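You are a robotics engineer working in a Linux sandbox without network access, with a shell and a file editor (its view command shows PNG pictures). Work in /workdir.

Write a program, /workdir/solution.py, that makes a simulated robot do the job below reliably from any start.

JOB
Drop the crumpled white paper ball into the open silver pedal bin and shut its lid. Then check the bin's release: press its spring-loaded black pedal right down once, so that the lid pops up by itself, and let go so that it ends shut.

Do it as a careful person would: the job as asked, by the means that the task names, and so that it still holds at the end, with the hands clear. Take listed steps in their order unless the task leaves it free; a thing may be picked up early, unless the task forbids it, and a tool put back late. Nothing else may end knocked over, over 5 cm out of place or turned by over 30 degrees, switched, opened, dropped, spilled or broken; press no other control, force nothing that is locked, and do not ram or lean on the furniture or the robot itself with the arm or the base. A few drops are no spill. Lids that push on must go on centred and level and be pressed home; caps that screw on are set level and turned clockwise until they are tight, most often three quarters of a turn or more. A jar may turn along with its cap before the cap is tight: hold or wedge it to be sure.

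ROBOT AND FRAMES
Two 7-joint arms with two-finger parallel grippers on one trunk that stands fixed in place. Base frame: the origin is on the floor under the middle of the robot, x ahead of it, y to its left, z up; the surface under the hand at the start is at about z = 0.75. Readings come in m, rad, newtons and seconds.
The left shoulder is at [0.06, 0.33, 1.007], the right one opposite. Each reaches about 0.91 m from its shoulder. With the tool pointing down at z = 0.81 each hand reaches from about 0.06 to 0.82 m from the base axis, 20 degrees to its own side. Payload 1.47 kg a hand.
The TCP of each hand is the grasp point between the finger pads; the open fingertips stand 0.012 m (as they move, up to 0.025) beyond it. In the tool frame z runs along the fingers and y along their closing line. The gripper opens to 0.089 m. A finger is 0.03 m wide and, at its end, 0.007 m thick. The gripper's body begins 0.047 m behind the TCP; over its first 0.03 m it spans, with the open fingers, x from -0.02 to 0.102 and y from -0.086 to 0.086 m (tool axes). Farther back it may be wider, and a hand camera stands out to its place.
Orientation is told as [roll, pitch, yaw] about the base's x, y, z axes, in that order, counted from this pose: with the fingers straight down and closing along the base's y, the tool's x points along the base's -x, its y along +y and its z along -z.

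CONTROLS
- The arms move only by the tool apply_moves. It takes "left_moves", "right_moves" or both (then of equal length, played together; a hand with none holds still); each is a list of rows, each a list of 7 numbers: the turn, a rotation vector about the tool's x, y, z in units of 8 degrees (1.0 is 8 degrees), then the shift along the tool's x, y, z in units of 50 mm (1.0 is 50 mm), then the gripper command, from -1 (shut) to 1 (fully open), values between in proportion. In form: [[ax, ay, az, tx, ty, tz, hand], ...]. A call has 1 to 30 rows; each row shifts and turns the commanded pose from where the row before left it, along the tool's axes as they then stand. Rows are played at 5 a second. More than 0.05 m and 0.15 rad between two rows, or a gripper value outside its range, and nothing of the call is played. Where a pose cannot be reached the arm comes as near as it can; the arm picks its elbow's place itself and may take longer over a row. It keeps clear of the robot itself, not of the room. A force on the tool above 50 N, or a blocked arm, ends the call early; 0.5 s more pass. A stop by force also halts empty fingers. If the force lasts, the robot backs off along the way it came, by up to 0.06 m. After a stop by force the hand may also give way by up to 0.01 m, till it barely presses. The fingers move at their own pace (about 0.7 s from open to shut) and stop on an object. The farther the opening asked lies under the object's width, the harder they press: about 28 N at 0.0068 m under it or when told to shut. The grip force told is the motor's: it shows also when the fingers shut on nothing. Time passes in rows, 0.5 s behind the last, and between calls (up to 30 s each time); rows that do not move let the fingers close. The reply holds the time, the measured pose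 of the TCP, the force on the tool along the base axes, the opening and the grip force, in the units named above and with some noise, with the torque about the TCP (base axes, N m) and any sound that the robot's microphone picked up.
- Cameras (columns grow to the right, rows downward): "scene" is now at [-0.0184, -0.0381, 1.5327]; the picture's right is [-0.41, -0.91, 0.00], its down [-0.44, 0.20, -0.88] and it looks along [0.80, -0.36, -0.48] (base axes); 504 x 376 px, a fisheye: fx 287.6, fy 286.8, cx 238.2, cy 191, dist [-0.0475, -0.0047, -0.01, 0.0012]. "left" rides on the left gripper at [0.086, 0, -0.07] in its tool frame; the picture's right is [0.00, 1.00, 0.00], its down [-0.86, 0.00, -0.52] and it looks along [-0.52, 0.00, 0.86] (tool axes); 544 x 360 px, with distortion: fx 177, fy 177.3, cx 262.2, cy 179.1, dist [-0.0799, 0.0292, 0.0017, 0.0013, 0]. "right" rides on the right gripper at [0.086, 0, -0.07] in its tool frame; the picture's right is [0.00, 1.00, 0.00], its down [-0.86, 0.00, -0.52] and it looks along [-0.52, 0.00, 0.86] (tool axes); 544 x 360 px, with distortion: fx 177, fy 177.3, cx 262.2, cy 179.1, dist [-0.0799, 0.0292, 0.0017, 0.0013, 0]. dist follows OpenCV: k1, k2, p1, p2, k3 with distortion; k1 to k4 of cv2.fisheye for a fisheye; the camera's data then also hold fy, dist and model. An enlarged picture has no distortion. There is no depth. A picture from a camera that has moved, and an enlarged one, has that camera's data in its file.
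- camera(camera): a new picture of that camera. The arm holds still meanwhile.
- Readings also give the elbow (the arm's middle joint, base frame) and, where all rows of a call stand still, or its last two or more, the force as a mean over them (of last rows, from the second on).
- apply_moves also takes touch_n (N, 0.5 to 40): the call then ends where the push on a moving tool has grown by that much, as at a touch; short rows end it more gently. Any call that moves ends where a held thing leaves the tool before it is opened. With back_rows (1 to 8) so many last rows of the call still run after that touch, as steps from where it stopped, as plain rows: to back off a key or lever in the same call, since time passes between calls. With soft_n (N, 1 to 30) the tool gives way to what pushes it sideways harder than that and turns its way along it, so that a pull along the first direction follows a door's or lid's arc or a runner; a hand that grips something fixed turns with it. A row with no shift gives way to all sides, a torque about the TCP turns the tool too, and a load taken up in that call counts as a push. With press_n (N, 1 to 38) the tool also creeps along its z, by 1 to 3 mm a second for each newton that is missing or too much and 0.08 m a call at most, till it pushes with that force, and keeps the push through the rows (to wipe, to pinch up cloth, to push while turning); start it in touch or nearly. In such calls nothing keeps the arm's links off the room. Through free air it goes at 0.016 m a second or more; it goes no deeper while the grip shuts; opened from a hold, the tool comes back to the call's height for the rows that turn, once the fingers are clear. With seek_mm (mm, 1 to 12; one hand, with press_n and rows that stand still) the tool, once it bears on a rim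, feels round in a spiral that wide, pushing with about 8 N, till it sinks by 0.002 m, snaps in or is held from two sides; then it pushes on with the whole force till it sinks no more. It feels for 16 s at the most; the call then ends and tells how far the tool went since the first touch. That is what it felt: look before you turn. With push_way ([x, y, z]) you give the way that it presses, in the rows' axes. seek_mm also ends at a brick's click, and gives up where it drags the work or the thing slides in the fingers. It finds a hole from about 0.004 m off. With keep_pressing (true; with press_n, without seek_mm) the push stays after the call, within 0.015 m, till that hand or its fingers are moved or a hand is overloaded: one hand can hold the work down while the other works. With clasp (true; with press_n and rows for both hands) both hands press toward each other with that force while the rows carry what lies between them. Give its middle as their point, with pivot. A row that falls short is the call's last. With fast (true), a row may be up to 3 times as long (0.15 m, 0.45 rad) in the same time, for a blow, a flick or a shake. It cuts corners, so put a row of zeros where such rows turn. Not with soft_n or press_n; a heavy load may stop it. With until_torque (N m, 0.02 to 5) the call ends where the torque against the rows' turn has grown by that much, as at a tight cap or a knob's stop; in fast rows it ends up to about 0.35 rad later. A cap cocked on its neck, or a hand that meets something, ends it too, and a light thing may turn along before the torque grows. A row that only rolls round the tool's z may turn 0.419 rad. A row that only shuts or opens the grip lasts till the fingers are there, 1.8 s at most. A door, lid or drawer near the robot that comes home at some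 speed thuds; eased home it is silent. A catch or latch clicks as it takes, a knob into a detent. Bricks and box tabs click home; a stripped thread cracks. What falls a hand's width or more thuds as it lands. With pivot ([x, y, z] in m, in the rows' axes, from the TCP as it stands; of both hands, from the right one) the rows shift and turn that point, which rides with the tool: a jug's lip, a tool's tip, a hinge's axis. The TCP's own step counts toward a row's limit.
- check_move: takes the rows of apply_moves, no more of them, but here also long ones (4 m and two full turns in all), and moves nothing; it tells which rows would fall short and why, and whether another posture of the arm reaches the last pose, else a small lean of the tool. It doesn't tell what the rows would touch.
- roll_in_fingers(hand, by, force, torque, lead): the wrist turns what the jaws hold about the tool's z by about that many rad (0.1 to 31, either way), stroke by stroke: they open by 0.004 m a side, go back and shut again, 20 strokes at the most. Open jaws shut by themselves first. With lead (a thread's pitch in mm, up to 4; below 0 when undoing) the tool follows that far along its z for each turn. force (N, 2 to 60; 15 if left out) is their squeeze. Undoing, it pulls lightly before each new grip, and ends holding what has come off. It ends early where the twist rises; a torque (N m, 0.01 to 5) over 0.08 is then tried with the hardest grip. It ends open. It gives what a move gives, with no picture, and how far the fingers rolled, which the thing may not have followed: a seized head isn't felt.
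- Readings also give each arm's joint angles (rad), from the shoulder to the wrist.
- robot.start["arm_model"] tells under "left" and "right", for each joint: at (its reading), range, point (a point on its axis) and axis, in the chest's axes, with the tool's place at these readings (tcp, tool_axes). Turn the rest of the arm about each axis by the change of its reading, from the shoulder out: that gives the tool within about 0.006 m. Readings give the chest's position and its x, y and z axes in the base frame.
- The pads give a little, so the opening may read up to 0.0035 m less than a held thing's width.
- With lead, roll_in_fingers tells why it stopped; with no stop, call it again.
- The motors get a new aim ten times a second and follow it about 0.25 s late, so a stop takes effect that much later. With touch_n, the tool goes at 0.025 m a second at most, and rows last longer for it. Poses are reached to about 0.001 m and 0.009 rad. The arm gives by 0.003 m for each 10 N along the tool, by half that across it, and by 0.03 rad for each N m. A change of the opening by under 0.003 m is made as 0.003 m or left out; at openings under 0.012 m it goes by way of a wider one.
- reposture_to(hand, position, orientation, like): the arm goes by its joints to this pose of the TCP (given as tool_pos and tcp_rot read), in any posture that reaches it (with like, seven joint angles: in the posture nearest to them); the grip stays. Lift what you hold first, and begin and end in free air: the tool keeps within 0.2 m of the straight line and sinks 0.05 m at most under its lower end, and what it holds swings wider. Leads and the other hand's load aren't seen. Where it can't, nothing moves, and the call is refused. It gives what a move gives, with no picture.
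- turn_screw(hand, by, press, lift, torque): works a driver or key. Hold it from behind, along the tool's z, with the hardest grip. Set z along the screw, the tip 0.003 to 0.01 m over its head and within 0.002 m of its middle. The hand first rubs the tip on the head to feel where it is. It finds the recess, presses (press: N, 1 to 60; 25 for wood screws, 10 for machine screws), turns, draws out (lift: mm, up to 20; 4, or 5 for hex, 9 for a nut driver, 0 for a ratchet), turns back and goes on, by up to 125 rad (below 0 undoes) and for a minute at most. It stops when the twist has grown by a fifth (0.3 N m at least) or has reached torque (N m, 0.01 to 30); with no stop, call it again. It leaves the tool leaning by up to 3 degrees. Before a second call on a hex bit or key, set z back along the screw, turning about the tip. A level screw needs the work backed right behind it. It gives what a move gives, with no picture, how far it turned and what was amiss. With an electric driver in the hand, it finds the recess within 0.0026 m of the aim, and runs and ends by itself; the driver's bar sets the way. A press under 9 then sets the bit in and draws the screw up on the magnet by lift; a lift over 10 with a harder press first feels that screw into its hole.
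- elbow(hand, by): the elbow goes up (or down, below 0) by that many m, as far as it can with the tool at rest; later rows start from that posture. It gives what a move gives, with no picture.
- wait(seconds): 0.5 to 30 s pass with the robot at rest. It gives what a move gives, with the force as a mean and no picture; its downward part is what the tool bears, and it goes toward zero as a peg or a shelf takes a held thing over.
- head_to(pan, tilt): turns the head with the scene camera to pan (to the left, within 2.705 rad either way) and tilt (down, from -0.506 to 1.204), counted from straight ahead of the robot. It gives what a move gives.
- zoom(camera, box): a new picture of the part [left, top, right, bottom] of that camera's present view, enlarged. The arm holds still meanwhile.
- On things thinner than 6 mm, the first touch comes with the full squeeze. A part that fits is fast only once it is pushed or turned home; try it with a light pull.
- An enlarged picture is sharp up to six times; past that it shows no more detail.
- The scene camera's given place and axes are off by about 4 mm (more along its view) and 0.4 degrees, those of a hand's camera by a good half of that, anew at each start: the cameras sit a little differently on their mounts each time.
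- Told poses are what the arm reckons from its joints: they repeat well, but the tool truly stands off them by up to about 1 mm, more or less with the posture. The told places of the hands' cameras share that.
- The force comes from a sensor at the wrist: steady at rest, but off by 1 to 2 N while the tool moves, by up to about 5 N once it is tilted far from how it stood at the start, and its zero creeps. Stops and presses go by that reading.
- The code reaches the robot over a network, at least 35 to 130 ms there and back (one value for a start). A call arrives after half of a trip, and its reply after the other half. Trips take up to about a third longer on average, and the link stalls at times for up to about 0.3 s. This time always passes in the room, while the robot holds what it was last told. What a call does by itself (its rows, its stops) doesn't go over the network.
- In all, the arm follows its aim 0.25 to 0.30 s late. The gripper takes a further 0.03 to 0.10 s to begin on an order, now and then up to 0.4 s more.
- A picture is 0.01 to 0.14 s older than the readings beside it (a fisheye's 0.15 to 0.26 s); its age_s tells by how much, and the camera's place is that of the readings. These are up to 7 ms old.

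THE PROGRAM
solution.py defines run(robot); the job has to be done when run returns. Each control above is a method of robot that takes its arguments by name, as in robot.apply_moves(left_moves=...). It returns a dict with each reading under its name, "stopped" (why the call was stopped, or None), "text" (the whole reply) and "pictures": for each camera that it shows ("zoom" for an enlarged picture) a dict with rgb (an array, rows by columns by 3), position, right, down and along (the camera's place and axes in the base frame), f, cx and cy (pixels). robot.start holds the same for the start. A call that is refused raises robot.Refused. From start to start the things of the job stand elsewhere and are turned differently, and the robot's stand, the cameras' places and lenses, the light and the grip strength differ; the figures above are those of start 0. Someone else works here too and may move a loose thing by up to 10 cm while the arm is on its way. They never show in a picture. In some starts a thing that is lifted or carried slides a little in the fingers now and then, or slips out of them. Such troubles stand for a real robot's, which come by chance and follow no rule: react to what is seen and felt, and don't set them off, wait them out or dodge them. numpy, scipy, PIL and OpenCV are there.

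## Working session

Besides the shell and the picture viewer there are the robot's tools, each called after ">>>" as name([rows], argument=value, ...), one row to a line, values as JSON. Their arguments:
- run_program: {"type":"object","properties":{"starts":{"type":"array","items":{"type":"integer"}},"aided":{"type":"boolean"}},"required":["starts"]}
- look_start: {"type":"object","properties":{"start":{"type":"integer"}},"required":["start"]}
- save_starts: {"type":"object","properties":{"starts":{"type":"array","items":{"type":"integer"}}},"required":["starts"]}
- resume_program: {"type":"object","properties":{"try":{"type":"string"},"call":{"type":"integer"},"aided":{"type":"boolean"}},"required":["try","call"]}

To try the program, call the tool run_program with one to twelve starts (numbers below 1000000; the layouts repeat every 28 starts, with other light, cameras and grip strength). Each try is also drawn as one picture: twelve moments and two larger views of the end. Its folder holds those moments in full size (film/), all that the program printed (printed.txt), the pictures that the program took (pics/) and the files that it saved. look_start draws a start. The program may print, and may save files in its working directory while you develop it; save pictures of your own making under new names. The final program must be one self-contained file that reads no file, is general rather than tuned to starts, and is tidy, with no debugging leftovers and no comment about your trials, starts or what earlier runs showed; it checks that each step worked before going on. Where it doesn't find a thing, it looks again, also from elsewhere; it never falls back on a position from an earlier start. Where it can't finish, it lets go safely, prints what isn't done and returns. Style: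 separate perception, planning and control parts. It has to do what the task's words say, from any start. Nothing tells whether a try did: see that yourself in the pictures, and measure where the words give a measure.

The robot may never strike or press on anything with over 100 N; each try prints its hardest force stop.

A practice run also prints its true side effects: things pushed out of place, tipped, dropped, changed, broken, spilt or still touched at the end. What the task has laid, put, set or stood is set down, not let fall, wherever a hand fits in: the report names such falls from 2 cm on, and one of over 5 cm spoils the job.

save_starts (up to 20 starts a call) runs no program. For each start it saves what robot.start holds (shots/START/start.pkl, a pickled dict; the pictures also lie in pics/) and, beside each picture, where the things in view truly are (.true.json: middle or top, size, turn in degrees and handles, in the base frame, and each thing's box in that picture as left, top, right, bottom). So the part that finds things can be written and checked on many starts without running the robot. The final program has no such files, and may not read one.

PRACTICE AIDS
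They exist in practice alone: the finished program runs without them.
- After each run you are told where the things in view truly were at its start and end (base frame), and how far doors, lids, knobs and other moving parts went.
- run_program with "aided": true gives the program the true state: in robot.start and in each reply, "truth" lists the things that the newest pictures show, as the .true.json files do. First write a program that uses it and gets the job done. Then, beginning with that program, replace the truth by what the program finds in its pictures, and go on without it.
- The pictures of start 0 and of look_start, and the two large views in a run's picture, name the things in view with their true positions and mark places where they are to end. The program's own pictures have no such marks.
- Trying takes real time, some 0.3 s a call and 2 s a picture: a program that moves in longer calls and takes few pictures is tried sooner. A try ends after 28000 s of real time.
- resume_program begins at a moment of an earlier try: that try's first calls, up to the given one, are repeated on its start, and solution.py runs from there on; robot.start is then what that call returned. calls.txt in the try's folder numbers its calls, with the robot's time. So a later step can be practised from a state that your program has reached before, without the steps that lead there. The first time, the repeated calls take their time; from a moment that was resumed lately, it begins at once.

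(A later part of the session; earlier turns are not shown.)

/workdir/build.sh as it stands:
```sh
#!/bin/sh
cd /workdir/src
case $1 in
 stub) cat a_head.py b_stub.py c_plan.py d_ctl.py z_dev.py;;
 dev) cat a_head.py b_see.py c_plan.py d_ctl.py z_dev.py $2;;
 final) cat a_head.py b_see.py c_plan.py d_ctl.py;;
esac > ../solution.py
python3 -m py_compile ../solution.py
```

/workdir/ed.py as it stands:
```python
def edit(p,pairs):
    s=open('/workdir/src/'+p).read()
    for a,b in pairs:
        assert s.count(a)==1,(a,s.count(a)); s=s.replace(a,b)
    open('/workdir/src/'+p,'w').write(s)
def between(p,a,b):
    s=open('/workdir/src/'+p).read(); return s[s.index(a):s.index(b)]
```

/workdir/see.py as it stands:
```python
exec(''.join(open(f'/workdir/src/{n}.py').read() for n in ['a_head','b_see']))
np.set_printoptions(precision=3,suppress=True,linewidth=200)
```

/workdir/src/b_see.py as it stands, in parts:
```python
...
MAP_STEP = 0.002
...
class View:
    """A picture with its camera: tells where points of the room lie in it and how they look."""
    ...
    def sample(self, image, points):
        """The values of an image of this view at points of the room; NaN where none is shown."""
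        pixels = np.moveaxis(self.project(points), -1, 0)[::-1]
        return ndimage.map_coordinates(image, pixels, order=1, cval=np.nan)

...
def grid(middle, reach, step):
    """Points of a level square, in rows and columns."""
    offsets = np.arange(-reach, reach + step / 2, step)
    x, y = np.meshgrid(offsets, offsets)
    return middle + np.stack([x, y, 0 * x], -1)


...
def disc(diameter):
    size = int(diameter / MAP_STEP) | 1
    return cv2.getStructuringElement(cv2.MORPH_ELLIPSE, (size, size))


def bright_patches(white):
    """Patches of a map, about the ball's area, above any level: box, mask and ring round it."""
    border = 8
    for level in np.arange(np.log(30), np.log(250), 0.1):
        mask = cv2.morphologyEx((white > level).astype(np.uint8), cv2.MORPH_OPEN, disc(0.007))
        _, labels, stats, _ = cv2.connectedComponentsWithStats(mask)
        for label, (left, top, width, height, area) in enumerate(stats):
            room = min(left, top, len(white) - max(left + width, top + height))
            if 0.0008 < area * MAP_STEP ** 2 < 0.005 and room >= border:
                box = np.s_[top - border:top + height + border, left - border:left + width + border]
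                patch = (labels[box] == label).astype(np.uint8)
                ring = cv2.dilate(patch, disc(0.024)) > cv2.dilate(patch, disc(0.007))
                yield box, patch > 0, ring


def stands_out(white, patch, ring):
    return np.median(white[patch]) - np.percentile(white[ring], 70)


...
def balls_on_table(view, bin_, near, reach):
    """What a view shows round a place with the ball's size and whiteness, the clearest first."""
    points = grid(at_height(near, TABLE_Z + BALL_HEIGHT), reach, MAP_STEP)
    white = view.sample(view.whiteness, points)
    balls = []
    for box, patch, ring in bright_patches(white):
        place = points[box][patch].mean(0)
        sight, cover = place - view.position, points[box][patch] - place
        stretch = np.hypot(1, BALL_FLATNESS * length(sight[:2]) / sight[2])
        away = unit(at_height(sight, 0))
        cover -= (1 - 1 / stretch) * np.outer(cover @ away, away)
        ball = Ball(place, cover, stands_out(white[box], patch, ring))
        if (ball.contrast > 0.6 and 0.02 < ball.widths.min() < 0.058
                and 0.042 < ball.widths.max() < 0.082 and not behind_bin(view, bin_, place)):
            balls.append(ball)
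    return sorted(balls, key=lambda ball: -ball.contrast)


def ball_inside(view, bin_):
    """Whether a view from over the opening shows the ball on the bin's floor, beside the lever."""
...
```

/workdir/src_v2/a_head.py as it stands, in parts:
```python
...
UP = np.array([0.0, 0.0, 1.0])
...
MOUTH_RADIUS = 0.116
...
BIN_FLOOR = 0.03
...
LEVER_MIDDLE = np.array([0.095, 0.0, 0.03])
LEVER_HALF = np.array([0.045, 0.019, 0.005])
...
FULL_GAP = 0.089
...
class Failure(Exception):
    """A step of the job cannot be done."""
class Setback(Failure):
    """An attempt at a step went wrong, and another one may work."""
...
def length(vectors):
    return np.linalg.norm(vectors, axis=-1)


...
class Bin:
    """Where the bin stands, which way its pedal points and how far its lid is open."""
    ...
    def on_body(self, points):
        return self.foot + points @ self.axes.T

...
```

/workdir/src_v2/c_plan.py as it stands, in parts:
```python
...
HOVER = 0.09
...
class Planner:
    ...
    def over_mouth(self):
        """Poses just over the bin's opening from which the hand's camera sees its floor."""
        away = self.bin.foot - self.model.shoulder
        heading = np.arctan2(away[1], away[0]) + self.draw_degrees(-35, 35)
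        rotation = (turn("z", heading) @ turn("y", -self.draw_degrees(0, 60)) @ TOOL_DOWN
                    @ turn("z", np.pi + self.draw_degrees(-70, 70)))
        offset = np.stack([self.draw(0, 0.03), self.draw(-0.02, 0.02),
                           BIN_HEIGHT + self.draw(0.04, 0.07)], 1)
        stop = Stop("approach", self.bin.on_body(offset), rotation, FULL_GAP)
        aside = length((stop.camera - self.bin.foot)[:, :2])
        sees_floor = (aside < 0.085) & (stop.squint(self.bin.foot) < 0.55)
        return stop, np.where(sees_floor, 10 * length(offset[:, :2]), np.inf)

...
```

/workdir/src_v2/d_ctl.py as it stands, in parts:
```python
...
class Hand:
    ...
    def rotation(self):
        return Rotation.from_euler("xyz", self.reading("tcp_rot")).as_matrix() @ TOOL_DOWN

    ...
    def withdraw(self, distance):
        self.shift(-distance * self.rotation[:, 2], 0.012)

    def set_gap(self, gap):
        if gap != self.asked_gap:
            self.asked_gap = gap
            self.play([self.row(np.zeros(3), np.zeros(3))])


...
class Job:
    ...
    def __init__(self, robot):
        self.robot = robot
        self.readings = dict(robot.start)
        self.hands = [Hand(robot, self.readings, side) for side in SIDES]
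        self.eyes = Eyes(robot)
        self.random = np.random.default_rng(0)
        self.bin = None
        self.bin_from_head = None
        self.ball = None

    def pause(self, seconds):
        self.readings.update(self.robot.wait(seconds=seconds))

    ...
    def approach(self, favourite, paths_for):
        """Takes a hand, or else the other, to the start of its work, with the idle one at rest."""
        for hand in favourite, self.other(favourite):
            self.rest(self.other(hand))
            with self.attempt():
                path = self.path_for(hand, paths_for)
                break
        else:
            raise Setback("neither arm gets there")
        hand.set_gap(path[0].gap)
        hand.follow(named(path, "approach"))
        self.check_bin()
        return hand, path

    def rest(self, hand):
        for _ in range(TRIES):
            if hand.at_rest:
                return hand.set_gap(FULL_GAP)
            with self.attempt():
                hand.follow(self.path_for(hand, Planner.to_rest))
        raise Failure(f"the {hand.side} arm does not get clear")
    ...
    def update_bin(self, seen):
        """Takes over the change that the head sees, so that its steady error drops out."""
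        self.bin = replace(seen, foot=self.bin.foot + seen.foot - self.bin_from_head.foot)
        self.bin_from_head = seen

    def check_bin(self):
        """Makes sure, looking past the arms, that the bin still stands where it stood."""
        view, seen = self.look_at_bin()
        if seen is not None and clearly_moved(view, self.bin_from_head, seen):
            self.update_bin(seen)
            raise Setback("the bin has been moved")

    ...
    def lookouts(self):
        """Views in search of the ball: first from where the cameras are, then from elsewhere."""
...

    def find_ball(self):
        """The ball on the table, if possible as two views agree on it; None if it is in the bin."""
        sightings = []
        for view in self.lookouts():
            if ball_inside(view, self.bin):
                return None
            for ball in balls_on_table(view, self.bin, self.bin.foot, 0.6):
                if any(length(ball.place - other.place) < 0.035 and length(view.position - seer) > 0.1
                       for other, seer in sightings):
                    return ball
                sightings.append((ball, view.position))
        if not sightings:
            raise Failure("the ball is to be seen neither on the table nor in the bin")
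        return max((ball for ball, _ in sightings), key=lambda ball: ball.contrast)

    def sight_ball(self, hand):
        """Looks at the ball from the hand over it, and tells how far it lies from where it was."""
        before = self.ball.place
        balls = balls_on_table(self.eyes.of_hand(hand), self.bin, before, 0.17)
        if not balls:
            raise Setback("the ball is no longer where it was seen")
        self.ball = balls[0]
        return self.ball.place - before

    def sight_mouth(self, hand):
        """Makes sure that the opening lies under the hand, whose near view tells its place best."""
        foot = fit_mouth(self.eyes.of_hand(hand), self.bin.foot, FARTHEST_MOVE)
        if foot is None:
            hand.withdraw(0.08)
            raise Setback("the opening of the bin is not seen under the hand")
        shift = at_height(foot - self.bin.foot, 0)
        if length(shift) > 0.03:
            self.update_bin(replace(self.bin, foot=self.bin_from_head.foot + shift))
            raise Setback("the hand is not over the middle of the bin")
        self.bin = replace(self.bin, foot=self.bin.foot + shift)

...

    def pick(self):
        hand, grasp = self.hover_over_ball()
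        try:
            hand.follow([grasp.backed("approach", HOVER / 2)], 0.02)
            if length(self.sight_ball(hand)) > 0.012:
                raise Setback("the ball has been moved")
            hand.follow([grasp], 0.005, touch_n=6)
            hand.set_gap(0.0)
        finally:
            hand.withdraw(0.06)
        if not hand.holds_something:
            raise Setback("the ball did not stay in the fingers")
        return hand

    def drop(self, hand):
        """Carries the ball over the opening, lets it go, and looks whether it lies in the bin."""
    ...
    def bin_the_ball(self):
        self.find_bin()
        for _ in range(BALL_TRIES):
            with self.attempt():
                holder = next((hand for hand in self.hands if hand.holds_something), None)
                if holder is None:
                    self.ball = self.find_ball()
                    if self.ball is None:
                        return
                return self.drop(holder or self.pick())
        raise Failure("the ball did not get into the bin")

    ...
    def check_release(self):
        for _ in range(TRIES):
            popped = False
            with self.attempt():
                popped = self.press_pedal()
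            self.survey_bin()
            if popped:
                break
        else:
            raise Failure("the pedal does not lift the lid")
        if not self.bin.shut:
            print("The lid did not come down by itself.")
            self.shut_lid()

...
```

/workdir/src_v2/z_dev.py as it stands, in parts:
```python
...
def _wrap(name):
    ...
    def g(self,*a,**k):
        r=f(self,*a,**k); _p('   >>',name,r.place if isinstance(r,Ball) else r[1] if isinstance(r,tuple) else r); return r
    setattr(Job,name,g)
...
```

View /workdir/v/a.png

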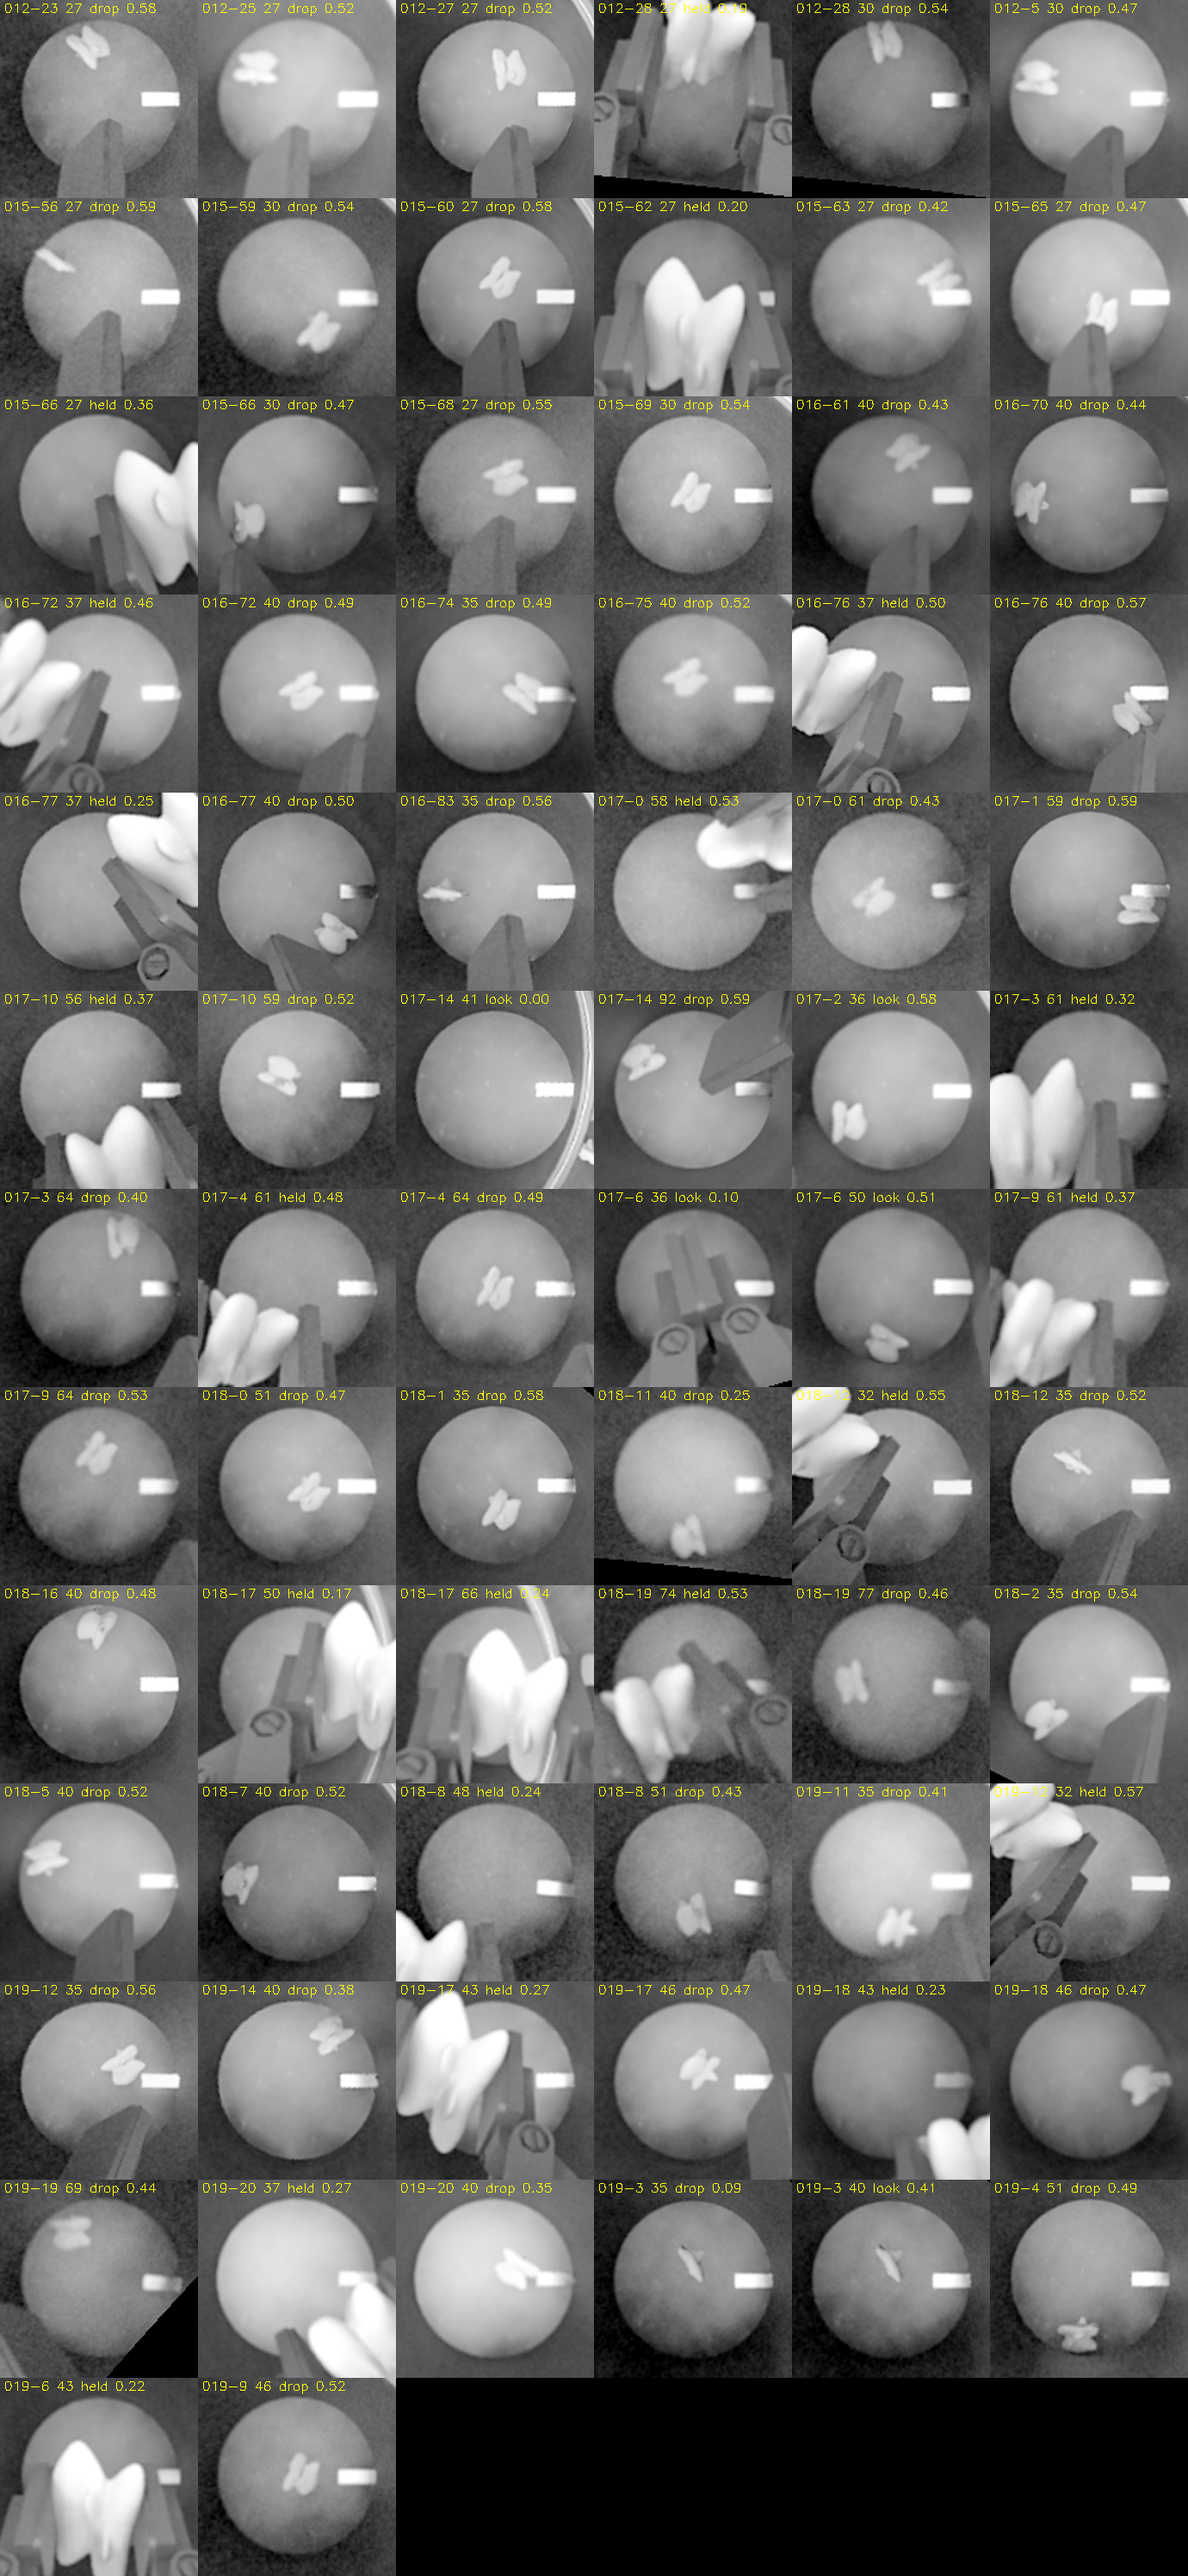

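```bash
cd /workdir && cat > p15.py <<'E'
import pickle
exec(open('see.py').read())
S=pickle.load(open('inside.pkl','rb'))
points = grid(BIN_FLOOR * UP, MOUTH_RADIUS + 0.03, MAP_STEP)
beside_lever = (np.abs(points - LEVER_MIDDLE) > LEVER_HALF)[..., :2].any(-1)
on_floor = beside_lever & (length(points[..., :2]) < MOUTH_RADIUS)
for D in (0.045,0.06):
  for thr in (0.2,0.25,0.3):
    P=[];N=[]
    for name,n,st,p,B,gap in S:
        if 'sight_mouth' in st: continue
        V=View(p,True); B=Bin(*B)
        white=np.nan_to_num(V.sample(V.whiteness,B.on_body(points))).astype(np.float32)
        white=cv2.GaussianBlur(white,(0,0),1)
        hat=cv2.morphologyEx(white,cv2.MORPH_TOPHAT,disc(D))
        m=cv2.morphologyEx(((hat>thr)&on_floor).astype(np.uint8),cv2.MORPH_OPEN,disc(0.007))
        k,lab,st_,cen=cv2.connectedComponentsWithStats(m); a=st_[1:,4]*MAP_STEP**2*1e4; o=np.argsort(-a)
        empty=(name,n) in(('017_start14',41),('017_start6',36))
        if empty: N.append((a.max() if len(a) else 0,name,n)); continue
        P.append((a.max() if len(a) else 0,name,n))
        rest=[a[i] for i in o[1:] if length(cen[i+1]-cen[o[0]+1])*MAP_STEP>0.045]
        N.append((max(rest,default=0),name,n))
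    P.sort();N.sort(reverse=True)
    print(D,thr,'pos',[(round(a,1),b[:3]+b[9:],c) for a,b,c in P[:4]],'neg',[(round(a,1),b[:3]+'-'+b[9:],c) for a,b,c in N[:4]])
E
python3 p15.py | sed 's/np.float64//g'
```

```text
0.045 0.2 pos [((4.1), '01918', 46), ((9.0), '0196', 46), ((9.1), '0193', 40), ((9.2), '0193', 35)] neg [((14.5), '017-6', 36), ((8.0), '019-12', 35), ((7.4), '018-12', 35), ((4.6), '016-77', 40)]
0.045 0.25 pos [((3.8), '01918', 46), ((8.1), '0193', 35), ((8.1), '0193', 40), ((8.3), '0196', 46)] neg [((5.2), '019-12', 35), ((5.2), '017-6', 36), ((4.6), '018-12', 35), ((1.6), '016-77', 40)]
0.045 0.3 pos [((3.6), '01918', 46), ((7.0), '01812', 35), ((7.3), '0193', 40), ((7.4), '0193', 35)] neg [((3.5), '017-6', 36), ((2.3), '019-12', 35), ((2.0), '018-12', 35), ((0.3), '012-5', 30)]
0.06 0.2 pos [((4.4), '01918', 46), ((9.1), '0196', 46), ((10.3), '01683', 35), ((10.8), '01556', 27)] neg [((21.4), '017-6', 36), ((10.0), '018-12', 35), ((9.9), '018-5', 40), ((9.8), '012-5', 30)]
0.06 0.25 pos [((4.1), '01918', 46), ((8.4), '0196', 46), ((8.9), '01812', 35), ((9.4), '01683', 35)] neg [((13.2), '017-6', 36), ((7.6), '012-5', 30), ((7.3), '018-5', 40), ((7.1), '018-12', 35)]
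0.06 0.3 pos [((3.8), '01918', 46), ((7.1), '01812', 35), ((7.8), '0196', 46), ((8.0), '01683', 35)] neg [((6.4), '012-5', 30), ((5.6), '017-6', 36), ((5.3), '018-5', 40), ((3.2), '018-12', 35)]
```

```bash
cd /workdir && cat > p15.py <<'E'
import pickle
exec(open('see.py').read())
S=pickle.load(open('inside.pkl','rb'))
points = grid(BIN_FLOOR * UP, MOUTH_RADIUS + 0.03, MAP_STEP)
beside_lever = (np.abs(points - LEVER_MIDDLE) > LEVER_HALF)[..., :2].any(-1)
on_floor = beside_lever & (length(points[..., :2]) < MOUTH_RADIUS)
src=open('src/b_see.py').read(); f=src[src.index('def bright_patches'):src.index('def stands_out')]
for amin,lstep,a2 in ((0.0008,0.1,5),(0.0005,0.1,4),(0.0004,0.1,4),(0.0004,0.05,4),(0.0005,0.05,4),(0.0003,0.1,3)):
    exec(f.replace('0.0008',str(amin)).replace(', 0.1)',f', {lstep})'))
    P=[];N=[]
    for name,n,st,p,B,gap in S:
        if 'sight_mouth' in st: continue
        V=View(p,True); B=Bin(*B)
        white=V.sample(V.whiteness,B.on_body(points)); C=[]
        for box, patch, ring in bright_patches(white):
            patch, ring = patch & on_floor[box], ring & beside_lever[box]
            if patch.sum()*MAP_STEP**2>a2*1e-4: C.append((float(np.nan_to_num(stands_out(white[box],patch,ring))),points[box][patch].mean(0)))
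        C.sort(key=lambda c:-c[0])
        empty=(name,n) in(('017_start14',41),('017_start6',36))
        if empty: N.append((C[0][0] if C else 0,name,n)); continue
        P.append((C[0][0] if C else 0,name,n))
        N.append((max([c for c,q in C if length(q-C[0][1])>0.045],default=0),name,n))
    P.sort();N.sort(reverse=True)
    print(amin,lstep,'pos',[(round(a,2),b[:3]+b[9:],c) for a,b,c in P[:4]],'neg',[(round(a,2),b[:3]+'-'+b[9:],c) for a,b,c in N[:4]])
E
python3 p15.py
```

```text
0.0008 0.1 pos [(0.09, '0193', 35), (0.25, '01811', 40), (0.35, '01920', 40), (0.38, '01914', 40)] neg [(0.1, '017-6', 36), (0.07, '015-62', 30), (0.07, '016-74', 35), (0.06, '017-14', 92)]
0.0005 0.1 pos [(0.25, '01811', 40), (0.35, '01920', 40), (0.38, '01914', 40), (0.4, '0173', 64)] neg [(0.1, '017-6', 36), (0.07, '015-62', 30), (0.07, '016-74', 35), (0.06, '017-14', 92)]
0.0004 0.1 pos [(0.25, '01811', 40), (0.35, '01920', 40), (0.38, '01914', 40), (0.4, '0173', 64)] neg [(0.1, '017-6', 36), (0.07, '015-62', 30), (0.07, '016-74', 35), (0.06, '017-14', 92)]
0.0004 0.05 pos [(0.29, '01811', 40), (0.35, '01920', 40), (0.39, '01914', 40), (0.41, '0173', 64)] neg [(0.1, '017-6', 36), (0.07, '019-18', 46), (0.07, '015-62', 30), (0.07, '016-74', 35)]
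0.0005 0.05 pos [(0.29, '01811', 40), (0.35, '01920', 40), (0.39, '01914', 40), (0.41, '0173', 64)] neg [(0.1, '017-6', 36), (0.07, '019-18', 46), (0.07, '015-62', 30), (0.07, '016-74', 35)]
0.0003 0.1 pos [(0.25, '01811', 40), (0.35, '01920', 40), (0.38, '01914', 40), (0.4, '0173', 64)] neg [(0.1, '017-6', 36), (0.07, '015-62', 30), (0.07, '016-74', 35), (0.06, '017-14', 92)]
```

```bash
cd /workdir && cat runs/019_start19/printed.txt; sed -n 28,80p runs/019_start19/trace.txt | cut -c1-210; cat fake.py
```

```text
SCENARIO bin-carry [ 0.0953 -0.0092  0.    ] -0.09
Setback: the bin has been moved.
Setback: no clear path was found for the right arm.
Setback: no clear path was found for the right arm.
Setback: no clear path was found for the right arm.
Setback: no clear path was found for the right arm.
Setback: no clear path was found for the right arm.
Setback: no clear path was found for the right arm.
Done: dropping the ball into the bin.
Done: shutting the lid.
Done: checking the pedal.
   >> look_at_bin Bin(foot=array([0.5653, 0.0519, 0.7532]), yaw=np.float64(2.4344491960429653), lid=np.float64(1.6514971590513954))
25 camera right g/sight_ball/of_hand  {'ball': [0.294, -0.049, 0.763], ' lid': 94.0, 'edal': -0.0}
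   >> sight_ball [0.0035 0.0009 0.    ]
26 32.8 pick/follow/go r 3 [0.2968, -0.0462, 0.8187] F [0.0, 0.1, 0.2] gap 0.0889 q [0.93, -0.06, -0.05, 2.6, -0.01, 0.61, -0.46]  {'ball': [0.294, -0.049, 0.763], ' lid': 94.0, 'edal': -0.0}
27 camera right g/sight_ball/of_hand  {'ball': [0.294, -0.049, 0.763], ' lid': 94.0, 'edal': -0.0}
   >> sight_ball [0.0001 0.0006 0.    ]
28 35.4 pick/follow/go r 10 [0.2967, -0.0475, 0.774] F [0.1, -0.1, -0.3] gap 0.0889 q [0.92, 0.07, -0.04, 2.62, 0.0, 0.45, -0.46]  {'ball': [0.294, -0.049, 0.763], ' lid': 94.0, 'edal': -0.0}
29 37.1 bin_the_ball/pick/set_gap r 1 [0.297, -0.0473, 0.775] F [-0.7, -0.8, 3.6] gap 0.032 q [0.92, 0.07, -0.04, 2.62, 0.0, 0.45, -0.47]  {'ball': [0.296, -0.048, 0.765], ' lid': 94.0, 'edal': -0.0}
30 38.9 pick/withdraw/shift r 6 [0.2965, -0.0479, 0.8344] F [0.1, 0.2, -0.1] gap 0.032 q [0.91, -0.11, -0.04, 2.59, -0.01, 0.66, -0.46]  {'ball': [0.296, -0.048, 0.824], ' lid': 94.0, 'edal': -0.0}
31 camera scene look_at_bin/close_up/towards  {'ball': [0.296, -0.048, 0.824], ' lid': 94.0, 'edal': -0.0}
32 zoom scene g/look_at_bin/close_up  {'ball': [0.296, -0.048, 0.824], ' lid': 94.0, 'edal': -0.0}
   >> look_at_bin Bin(foot=array([0.5649, 0.0514, 0.7532]), yaw=np.float64(2.431566284142476), lid=np.float64(1.6466215089389606))
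33 check every row is in reach
34 46.8 drop/follow/go r 24 [0.6496, 0.051, 1.1634] F [-6.2, 1.1, 0.4] gap 0.0317 q [0.79, 0.42, -0.33, 1.17, 0.24, 1.02, -0.38]  {'ball': [0.653, 0.054, 1.154], ' lid': 94.0, 'edal': -0.0}
35 head_to  look_at_bin/close_up/towards  {'ball': [0.653, 0.055, 1.154], ' lid': 94.0, 'edal': -0.0}
36 wait  look_at_bin/close_up/towards  {'ball': [0.653, 0.055, 1.154], ' lid': 94.0, 'edal': -0.0}
37 camera scene look_at_bin/close_up/towards  {'ball': [0.653, 0.055, 1.154], ' lid': 94.0, 'edal': -0.0}
38 zoom scene g/look_at_bin/close_up  {'ball': [0.653, 0.055, 1.154], ' lid': 94.0, 'edal': -0.0}
   >> look_at_bin Bin(foot=array([0.5762, 0.0539, 0.7532]), yaw=np.float64(2.5081151795339607), lid=np.float64(1.0083074833945946))
39 wait  __exit__/attempt/pause  {'ball': [0.653, 0.055, 1.154], ' lid': 94.0, 'edal': -0.0}
40 head_to  look_at_bin/close_up/towards  {'ball': [0.653, 0.055, 1.154], ' lid': 94.0, 'edal': -0.0}
41 wait  look_at_bin/close_up/towards  {'ball': [0.653, 0.055, 1.154], ' lid': 94.0, 'edal': -0.0}
42 camera scene look_at_bin/close_up/towards  {'ball': [0.653, 0.055, 1.154], ' lid': 94.0, 'edal': -0.0}
43 zoom scene g/look_at_bin/close_up  {'ball': [0.653, 0.055, 1.154], ' lid': 94.0, 'edal': -0.0}
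   >> look_at_bin Bin(foot=array([0.5763, 0.0544, 0.7532]), yaw=np.float64(2.52006197140687), lid=np.float64(1.001949484338272))
44 wait  __exit__/attempt/pause  {'ball': [0.653, 0.055, 1.154], ' lid': 94.0, 'edal': -0.0}
45 camera scene look_at_bin/close_up/towards  {'ball': [0.653, 0.055, 1.154], ' lid': 94.0, 'edal': -0.0}
46 zoom scene g/look_at_bin/close_up  {'ball': [0.653, 0.055, 1.154], ' lid': 94.0, 'edal': -0.0}
   >> look_at_bin Bin(foot=array([0.5763, 0.0544, 0.7532]), yaw=np.float64(2.52010923978088), lid=np.float64(1.0021729756412419))
47 wait  __exit__/attempt/pause  {'ball': [0.653, 0.055, 1.154], ' lid': 94.0, 'edal': -0.0}
48 camera scene look_at_bin/close_up/towards  {'ball': [0.653, 0.055, 1.154], ' lid': 94.0, 'edal': -0.0}
49 zoom scene g/look_at_bin/close_up  {'ball': [0.653, 0.055, 1.154], ' lid': 94.0, 'edal': -0.0}
   >> look_at_bin Bin(foot=array([0.5762, 0.0543, 0.7532]), yaw=np.float64(2.5185973392117313), lid=np.float64(1.0015431122075835))
50 wait  __exit__/attempt/pause  {'ball': [0.653, 0.055, 1.154], ' lid': 94.0, 'edal': -0.0}
51 camera scene look_at_bin/close_up/towards  {'ball': [0.653, 0.055, 1.154], ' lid': 94.0, 'edal': -0.0}
52 zoom scene g/look_at_bin/close_up  {'ball': [0.653, 0.055, 1.154], ' lid': 94.0, 'edal': -0.0}
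   >> look_at_bin Bin(foot=array([0.5763, 0.0543, 0.7532]), yaw=np.float64(2.5201878917979723), lid=np.float64(1.0018236147505486))
53 wait  __exit__/attempt/pause  {'ball': [0.653, 0.055, 1.154], ' lid': 94.0, 'edal': -0.0}
54 camera scene look_at_bin/close_up/towards  {'ball': [0.653, 0.055, 1.154], ' lid': 94.0, 'edal': -0.0}
55 zoom scene g/look_at_bin/close_up  {'ball': [0.653, 0.055, 1.154], ' lid': 94.0, 'edal': -0.0}
   >> look_at_bin Bin(foot=array([0.5762, 0.0542, 0.7532]), yaw=np.float64(2.5183227013547396), lid=np.float64(1.0014822724378991))
56 wait  __exit__/attempt/pause  {'ball': [0.653, 0.055, 1.154], ' lid': 94.0, 'edal': -0.0}
57 camera scene look_at_bin/close_up/towards  {'ball': [0.653, 0.055, 1.154], ' lid': 94.0, 'edal': -0.0}
58 zoom scene g/look_at_bin/close_up  {'ball': [0.653, 0.055, 1.154], ' lid': 94.0, 'edal': -0.0}
   >> look_at_bin Bin(foot=array([0.5762, 0.0541, 0.7532]), yaw=np.float64(2.5183214588982006), lid=np.float64(1.0066506391192906))
59 wait  __exit__/attempt/pause  {'ball': [0.653, 0.055, 1.154], ' lid': 94.0, 'edal': -0.0}
60 camera scene look_at_bin/close_up/towards  {'ball': [0.653, 0.055, 1.154], ' lid': 94.0, 'edal': -0.0}
61 zoom scene g/look_at_bin/close_up  {'ball': [0.653, 0.055, 1.154], ' lid': 94.0, 'edal': -0.0}
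   >> look_at_bin Bin(foot=array([0.5763, 0.0543, 0.7532]), yaw=np.float64(2.5198750996952377), lid=np.float64(1.0013972301228595))
62 check every row is in reach
63 78.1 drop/follow/go r 24 [0.5742, 0.0724, 1.146] F [-0.2, 0.3, -0.1] gap 0.032 q [0.85, 0.12, -0.06, 1.74, -0.94, 0.69, 1.4]  {'ball': [0.581, 0.074, 1.139], ' lid': 94.0, 'edal': -0.0}
64 camera scene look_at_bin/close_up/towards  {'ball': [0.581, 0.074, 1.139], ' lid': 94.0, 'edal': -0.0}
65 zoom scene g/look_at_bin/close_up  {'ball': [0.581, 0.074, 1.14], ' lid': 94.0, 'edal': -0.0}
import sys,time,pickle,io,contextlib
import simplan
exec(''.join(open(f'src/{n}.py').read() for n in ['a_head','b_see','c_plan','d_ctl']))
np.set_printoptions(precision=2,suppress=True,linewidth=200)
class Fake:
    class Refused(Exception): pass
    def __init__(s,start):
        s.start=start; s.M={h:ArmModel(start,h) for h in SIDES}; s.q={h:np.array(start[h+'_joint angles']) for h in SIDES}; s.gap={h:FULL_GAP for h in SIDES}; s.minstrain=9
    def rd(s):
        r={'stopped':None}
        for h in SIDES:
            p,R,_,_=s.M[h].forward(s.q[h][None]); r[h+'_tool_pos']=p[0]; r[h+'_tcp_rot']=Rotation.from_matrix(R[0]@TOOL_DOWN.T).as_euler('xyz'); r[h+'_joint angles']=s.q[h]; r[h+'_finger_gap']=s.gap[h] or 0.035
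        return r
    def wait(s,seconds): return s.rd()
    def check_move(s,**k): return {}
    def apply_moves(s,left_moves=None,right_moves=None,touch_n=None):
        h='left' if left_moves else 'right'; m=s.M[h]; p,R,_,_=m.forward(s.q[h][None]); p,R=p[0],R[0]
        rows=np.array(left_moves or right_moves)
        if touch_n==10: rows=rows[:7]
        for r in rows:
            p=p+R@r[3:6]*.05; R=R@Rotation.from_rotvec(r[:3]*np.radians(8)).as_matrix(); s.gap[h]=(r[6]+1)/2*FULL_GAP
            s.q[h]=np.clip(m.track(s.q[h][None],p[None],R[None])[0][0],m.low,m.high); s.minstrain=min(s.minstrain,m.strain(s.q[h][None])[0])
        return s.rd()
def trial(s,seed,shift=0):
    st=pickle.load(open(f'shots/{s}/start.pkl','rb')); T,c=simplan.truth(s); rng=np.random.default_rng(seed*100+s)
    T=Bin(T.foot+[*rng.normal(0,.004,2),0],T.yaw,T.lid)
    while True:
        a=rng.uniform(0,6.28); c2=c+shift*np.array([np.cos(a),np.sin(a),0])
        if shift==-2:
            c2=T.on_body(np.array([rng.uniform(.1,.25),rng.uniform(0,.13),0]))
        elif shift<0:
            a=np.arctan2(*(c-T.foot)[1::-1])+rng.uniform(-1,1); c2=T.foot+rng.uniform(.152,.22)*np.array([np.cos(a),np.sin(a),0])
        if min(g.min() for g in distances_to_bin(T,at_height(c2,.768)[None]).values())>0.025 and c2[0]>.26: break
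    t=np.linspace(0,6.28,30); ball=Ball(at_height(c2,.768),np.stack([.031*np.cos(t),.023*np.sin(t),0*t],1)@turn('z',rng.uniform(0,6.28)),1)
    R=Fake(st); job=Job(R); job.random=rng; job.readings.update(R.rd()); counts=[]
    def find_bin(): job.bin=job.bin_from_head=T
    job.find_bin=find_bin; job.find_ball=lambda:ball; job.sight_ball=job.sight_mouth=lambda h:np.zeros(3); job.eyes.of_hand=lambda h:None
    globals()['ball_inside']=lambda *a:True
    job.look_at_bin=lambda *a:(None,replace(job.bin,lid=1.1 if (job.hands[0].asked_gap==0 or job.hands[1].asked_gap==0) and job.bin.shut else job.bin.lid))
    pf=job.path_for
    def path_for(hand,f):
        def g(pl):
            r=f(pl); name=f.__name__.replace('to_','').replace('<lambda>','ball'); counts.append(f'{hand.side[0]}:{name}={len(r)}')
            if r and name=='ball': counts.append(f'lean{np.degrees(np.arccos(min(1,-r[0][-1].rotation[2,2]))):.0f}/gap{r[0][0].gap}')
            return r
        return pf(hand,g)
    job.path_for=path_for; out=io.StringIO(); res='ok'
    with contextlib.redirect_stdout(out):
        try:
            job.bin_the_ball()
            if shift>=0: job.shut_lid(); job.check_release()
        except Failure as e: res='FAIL '+str(e)
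    print(s,seed,T.foot[:2],c2[:2],res,f'strain {R.minstrain:.2f}',' '.join(counts[:30]),'SHORT'*('short' in out.getvalue()),flush=True)
if __name__=='__main__':
    for s in eval(sys.argv[1]): trial(s,int(sys.argv[2]),float(sys.argv[3]))
```

```bash
cd /workdir && cat > p16.py <<'E'
import pickle
exec(open('see.py').read())
S=pickle.load(open('inside.pkl','rb')); R=[]
for name,n,st,p,B,gap in S:
    if 'drop' in st and 'sight_mouth' not in st: R.append((round(abs(p['right'][2]),2),name))
R.sort(reverse=True); print(len(R),R[:14]); print(np.percentile([r for r,_ in R],[10,50,90]))
E
python3 p16.py; grep -n "def over_mouth" -A14 src/c_plan.py | head -5
```

```text
61 [(np.float64(0.5), '017_start14'), (np.float64(0.47), '016_start83'), (np.float64(0.47), '016_start82'), (np.float64(0.47), '016_start78'), (np.float64(0.47), '016_start73'), (np.float64(0.47), '015_start68'), (np.float64(0.47), '015_start67'), (np.float64(0.47), '015_start65'), (np.float64(0.47), '015_start60'), (np.float64(0.47), '015_start58'), (np.float64(0.47), '015_start56'), (np.float64(0.47), '012_start27'), (np.float64(0.47), '012_start24'), (np.float64(0.47), '012_start23')]
[0.03 0.29 0.47]
249:    def over_mouth(self):
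250-        """Poses just over the bin's opening from which the hand's camera sees its floor."""
251-        away = self.bin.foot - self.model.shoulder
252-        heading = np.arctan2(away[1], away[0]) + self.draw_degrees(-35, 35)
253-        rotation = (turn("z", heading) @ turn("y", -self.draw_degrees(0, 60)) @ TOOL_DOWN
```

```bash
cd /workdir && python3 - <<'E'
from ed import *
edit('b_see.py',[
('''def bright_patches(white):
    """Patches of a map, about the ball's area, above any level: box, mask and ring round it."""''',
'''def bright_patches(white, least_area):
    """Patches of a map, up to the ball's area, above any level: box, mask and ring round it."""'''),
('if 0.0008 < area * MAP_STEP','if least_area < area * MAP_STEP'),
('''    balls = []
    for box, patch, ring in bright_patches(white):''','''    balls = []
    for box, patch, ring in bright_patches(white, 0.0008):'''),
('''    for box, patch, ring in bright_patches(white):
        patch, ring = patch & on_floor[box], ring & beside_lever[box]
        if patch.sum() * MAP_STEP ** 2 > 0.0005 and stands_out(white[box], patch, ring) > 0.25:''',
'''    least_area = 0.0004
    for box, patch, ring in bright_patches(white, least_area):
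        patch, ring = patch & on_floor[box], ring & beside_lever[box]
        if patch.sum() * MAP_STEP ** 2 > least_area and stands_out(white[box], patch, ring) > 0.2:'''),
])
edit('c_plan.py',[
('''        """Poses just over the bin's opening from which the hand's camera sees its floor."""''',
'''        """Poses over the opening, with the pads upright and the camera on the bin's floor."""'''),
('''        return stop, np.where(sees_floor, 10''','''        pads_upright = np.abs(rotation[:, 2, 1]) < 0.55
        return stop, np.where(sees_floor & pads_upright, 10'''),
])
edit('d_ctl.py',[
('''        self.ball = None

''','''        self.ball = None
        self.ball_let_go = False

'''),
('''            self.update_bin(seen)
            raise Setback("the bin has been moved")''','''            self.update_bin(replace(seen, lid=self.bin.lid))
            raise Setback("the bin has been moved")'''),
(between('d_ctl.py','    def find_ball(self):','    def sight_ball('),
'''    def find_ball(self):
        """Looks for the ball until two views agree; tells whether it is still on the table."""
        sightings = []
        for view in self.lookouts():
            if ball_inside(view, self.bin):
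                return False
            for ball in balls_on_table(view, self.bin, self.bin.foot, 0.6):
                if any(length(ball.place - other.place) < 0.035
                       and length(view.position - seen_from) > 0.1
                       for other, seen_from in sightings):
                    self.ball = ball
                    return True
                sightings.append((ball, view.position))
        if self.ball_let_go:
            print("The ball was let go over the opening, and it is nowhere on the table.")
            return False
        if not sightings:
            raise Failure("the ball is to be seen neither on the table nor in the bin")
        self.ball = max((ball for ball, _ in sightings), key=lambda ball: ball.contrast)
        return True

'''),
('''            hand.withdraw(0.08)
            raise Setback("the opening''','''            raise Setback("the opening'''),
('''    def pick(self):
''','''    def pick(self):
        self.ball_let_go = False
'''),
('''        self.check_bin()
        self.sight_mouth(hand)
        hand.set_gap(FULL_GAP)
''','''        try:
            self.check_bin()
            self.sight_mouth(hand)
        except Setback:
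            hand.withdraw(HOVER)
            raise
        hand.set_gap(FULL_GAP)
        self.ball_let_go = True
'''),
('''                if holder is None:
                    self.ball = self.find_ball()
                    if self.ball is None:
                        return
                return self.drop(holder or self.pick())
''','''                if holder or self.find_ball():
                    self.drop(holder or self.pick())
                return
'''),
('''            if popped:
                break
        else:''','''            if popped:
                break
            print("The lid has not popped up.")
        else:'''),
])
s=open('fake.py').read()
s=s.replace("job.find_ball=lambda:ball;","job.ball=ball; job.find_ball=lambda:True;")
open('fake.py','w').write(s)
s=open('src/z_dev.py').read()
s=s.replace("r.place if isinstance(r,Ball) else r[1]","(r,self.ball and self.ball.place) if name=='find_ball' else r[1]")
open('src/z_dev.py','w').write(s)
E
./build.sh dev && (time python3 fake.py 'range(0,14)' 1 0 > /tmp/f1.txt & python3 fake.py 'range(14,28)' 1 0 > /tmp/f2.txt; wait); cat /tmp/f1.txt /tmp/f2.txt | cut -c1-200
```

```text
0 1 [0.6 0.1] [ 0.32 -0.22] ok strain 0.10 l:rest=1400 r:ball=161 lean4/gap0.089 r:drop=192 r:shut_lid=98 r:rest=502 l:pedal=150 l:rest=1136 
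1 1 [ 0.55 -0.06] [ 0.31 -0.12] ok strain 0.20 l:rest=1420 r:ball=280 lean0/gap0.089 r:drop=230 r:shut_lid=189 r:rest=910 l:pedal=223 l:rest=1177 
2 1 [0.6  0.01] [ 0.44 -0.3 ] ok strain 0.32 l:rest=1410 r:ball=403 lean0/gap0.089 r:drop=239 r:shut_lid=175 r:rest=1026 l:pedal=229 l:rest=1225 
3 1 [ 0.55 -0.06] [ 0.28 -0.18] ok strain 0.08 l:rest=1392 r:ball=82 lean5/gap0.089 r:drop=191 r:shut_lid=237 r:rest=926 l:pedal=225 l:rest=1173 
4 1 [ 0.55 -0.05] [ 0.52 -0.28] ok strain 0.30 l:rest=1399 r:ball=316 lean0/gap0.089 r:drop=212 r:shut_lid=223 r:rest=901 l:pedal=211 l:rest=1217 
5 1 [0.6 0.1] [ 0.67 -0.17] ok strain 0.28 l:rest=1396 r:ball=395 lean0/gap0.089 r:drop=163 r:shut_lid=104 r:rest=596 l:pedal=170 l:rest=1131 
6 1 [0.65 0.15] [ 0.69 -0.16] ok strain 0.25 l:rest=1415 r:ball=418 lean0/gap0.089 r:drop=76 r:shut_lid=21 r:rest=764 l:pedal=167 l:rest=1213 
7 1 [ 0.6  -0.11] [ 0.36 -0.22] ok strain 0.15 l:rest=1408 r:ball=340 lean0/gap0.089 r:drop=288 r:shut_lid=106 r:rest=1011 r:pedal=189 r:rest=236 
8 1 [ 0.66 -0.05] [ 0.71 -0.28] ok strain 0.43 l:rest=1410 r:ball=133 lean7/gap0.089 r:drop=101 r:shut_lid=92 r:rest=235 l:pedal=280 l:rest=1270 
9 1 [ 0.5  -0.05] [ 0.48 -0.39] ok strain 0.22 l:rest=1416 r:ball=387 lean0/gap0.089 r:drop=157 r:shut_lid=225 r:rest=706 l:pedal=175 l:rest=1063 
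10 1 [0.6 0.1] [ 0.59 -0.23] ok strain 0.32 l:rest=1407 r:ball=427 lean0/gap0.089 r:drop=192 r:shut_lid=30 r:rest=681 l:pedal=172 l:rest=1182 
11 1 [0.6 0.1] [ 0.43 -0.2 ] ok strain 0.35 l:rest=1413 r:ball=453 lean0/gap0.089 r:drop=228 r:shut_lid=129 r:rest=792 l:pedal=161 l:rest=1189 
12 1 [0.59 0.1 ] [ 0.65 -0.15] ok strain 0.25 l:rest=1414 r:ball=376 lean0/gap0.089 r:drop=119 r:shut_lid=32 r:rest=245 l:pedal=165 l:rest=1153 
13 1 [0.61 0.  ] [ 0.38 -0.1 ] ok strain 0.43 l:rest=1421 r:ball=366 lean0/gap0.089 r:drop=253 r:shut_lid=144 r:rest=945 l:pedal=234 l:rest=1237 
14 1 [ 0.65 -0.15] [ 0.39 -0.26] ok strain 0.22 l:rest=1419 r:ball=291 lean0/gap0.089 r:drop=312 r:shut_lid=108 r:rest=1188 r:pedal=228 r:rest=316 
15 1 [0.6  0.09] [ 0.66 -0.12] ok strain 0.35 l:rest=1404 r:ball=66 lean12/gap0.089 r:drop=111 r:shut_lid=114 r:rest=880 l:pedal=186 l:rest=1163 
16 1 [0.55 0.  ] [ 0.28 -0.22] ok strain 0.14 l:rest=1403 r:ball=75 lean14/gap0.089 r:drop=223 r:shut_lid=187 r:rest=860 l:pedal=210 l:rest=1192 
17 1 [0.6 0.2] [ 0.54 -0.06] ok strain 0.17 l:rest=1395 r:ball=447 lean0/gap0.089 r:drop=108 r:shut_lid=61 r:rest=394 l:pedal=128 l:rest=1134 
18 1 [ 0.5 -0.1] [ 0.49 -0.48] ok strain 0.43 l:rest=1415 r:ball=451 lean0/gap0.089 r:drop=175 r:shut_lid=178 r:rest=736 r:pedal=68 r:rest=150 
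19 1 [0.55 0.06] [ 0.29 -0.05] ok strain 0.17 l:rest=1391 r:ball=365 lean0/gap0.089 r:drop=276 r:shut_lid=205 r:rest=979 l:pedal=151 l:rest=1178 
20 1 [0.65 0.05] [ 0.61 -0.22] ok strain 0.50 l:rest=1406 r:ball=416 lean0/gap0.089 r:drop=190 r:shut_lid=64 r:rest=490 l:pedal=223 l:rest=1229 
21 1 [0.55 0.15] [ 0.62 -0.17] ok strain 0.10 l:rest=1399 r:ball=420 lean0/gap0.089 r:drop=152 r:shut_lid=101 r:rest=522 l:pedal=71 l:rest=1081 
22 1 [0.54 0.15] [ 0.6  -0.16] ok strain 0.15 l:rest=1410 r:ball=422 lean0/gap0.089 r:drop=136 r:shut_lid=105 r:rest=1024 l:pedal=75 l:rest=1053 
23 1 [0.55 0.05] [ 0.39 -0.28] ok strain 0.21 l:rest=1398 r:ball=369 lean0/gap0.089 r:drop=254 r:shut_lid=222 r:rest=525 l:pedal=137 l:rest=1098 
24 1 [0.6 0.1] [ 0.52 -0.15] ok strain 0.37 l:rest=1402 r:ball=397 lean0/gap0.089 r:drop=176 r:shut_lid=129 r:rest=921 l:pedal=167 l:rest=1186 
25 1 [0.59 0.09] [ 0.46 -0.18] ok strain 0.25 l:rest=1405 r:ball=433 lean0/gap0.089 r:drop=223 r:shut_lid=123 r:rest=415 l:pedal=191 l:rest=1182 
26 1 [0.65 0.15] [ 0.55 -0.08] ok strain 0.20 l:rest=1412 r:ball=422 lean0/gap0.089 r:drop=111 r:shut_lid=36 r:rest=417 l:pedal=178 l:rest=1142 
27 1 [ 0.54 -0.06] [ 0.43 -0.36] ok strain 0.30 l:rest=1417 r:ball=375 lean0/gap0.089 r:drop=225 r:shut_lid=241 r:rest=958 l:pedal=233 l:rest=1128 
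real	5m8.195s
user	4m44.947s
sys	0m21.001s
```

```bash
cd /workdir && ./build.sh dev x_move.py && tail -1 solution.py
```

```text
SALT,KINDS=0,['ball','bin-pick','bin-carry','bin-lid','bin-pedal']
```

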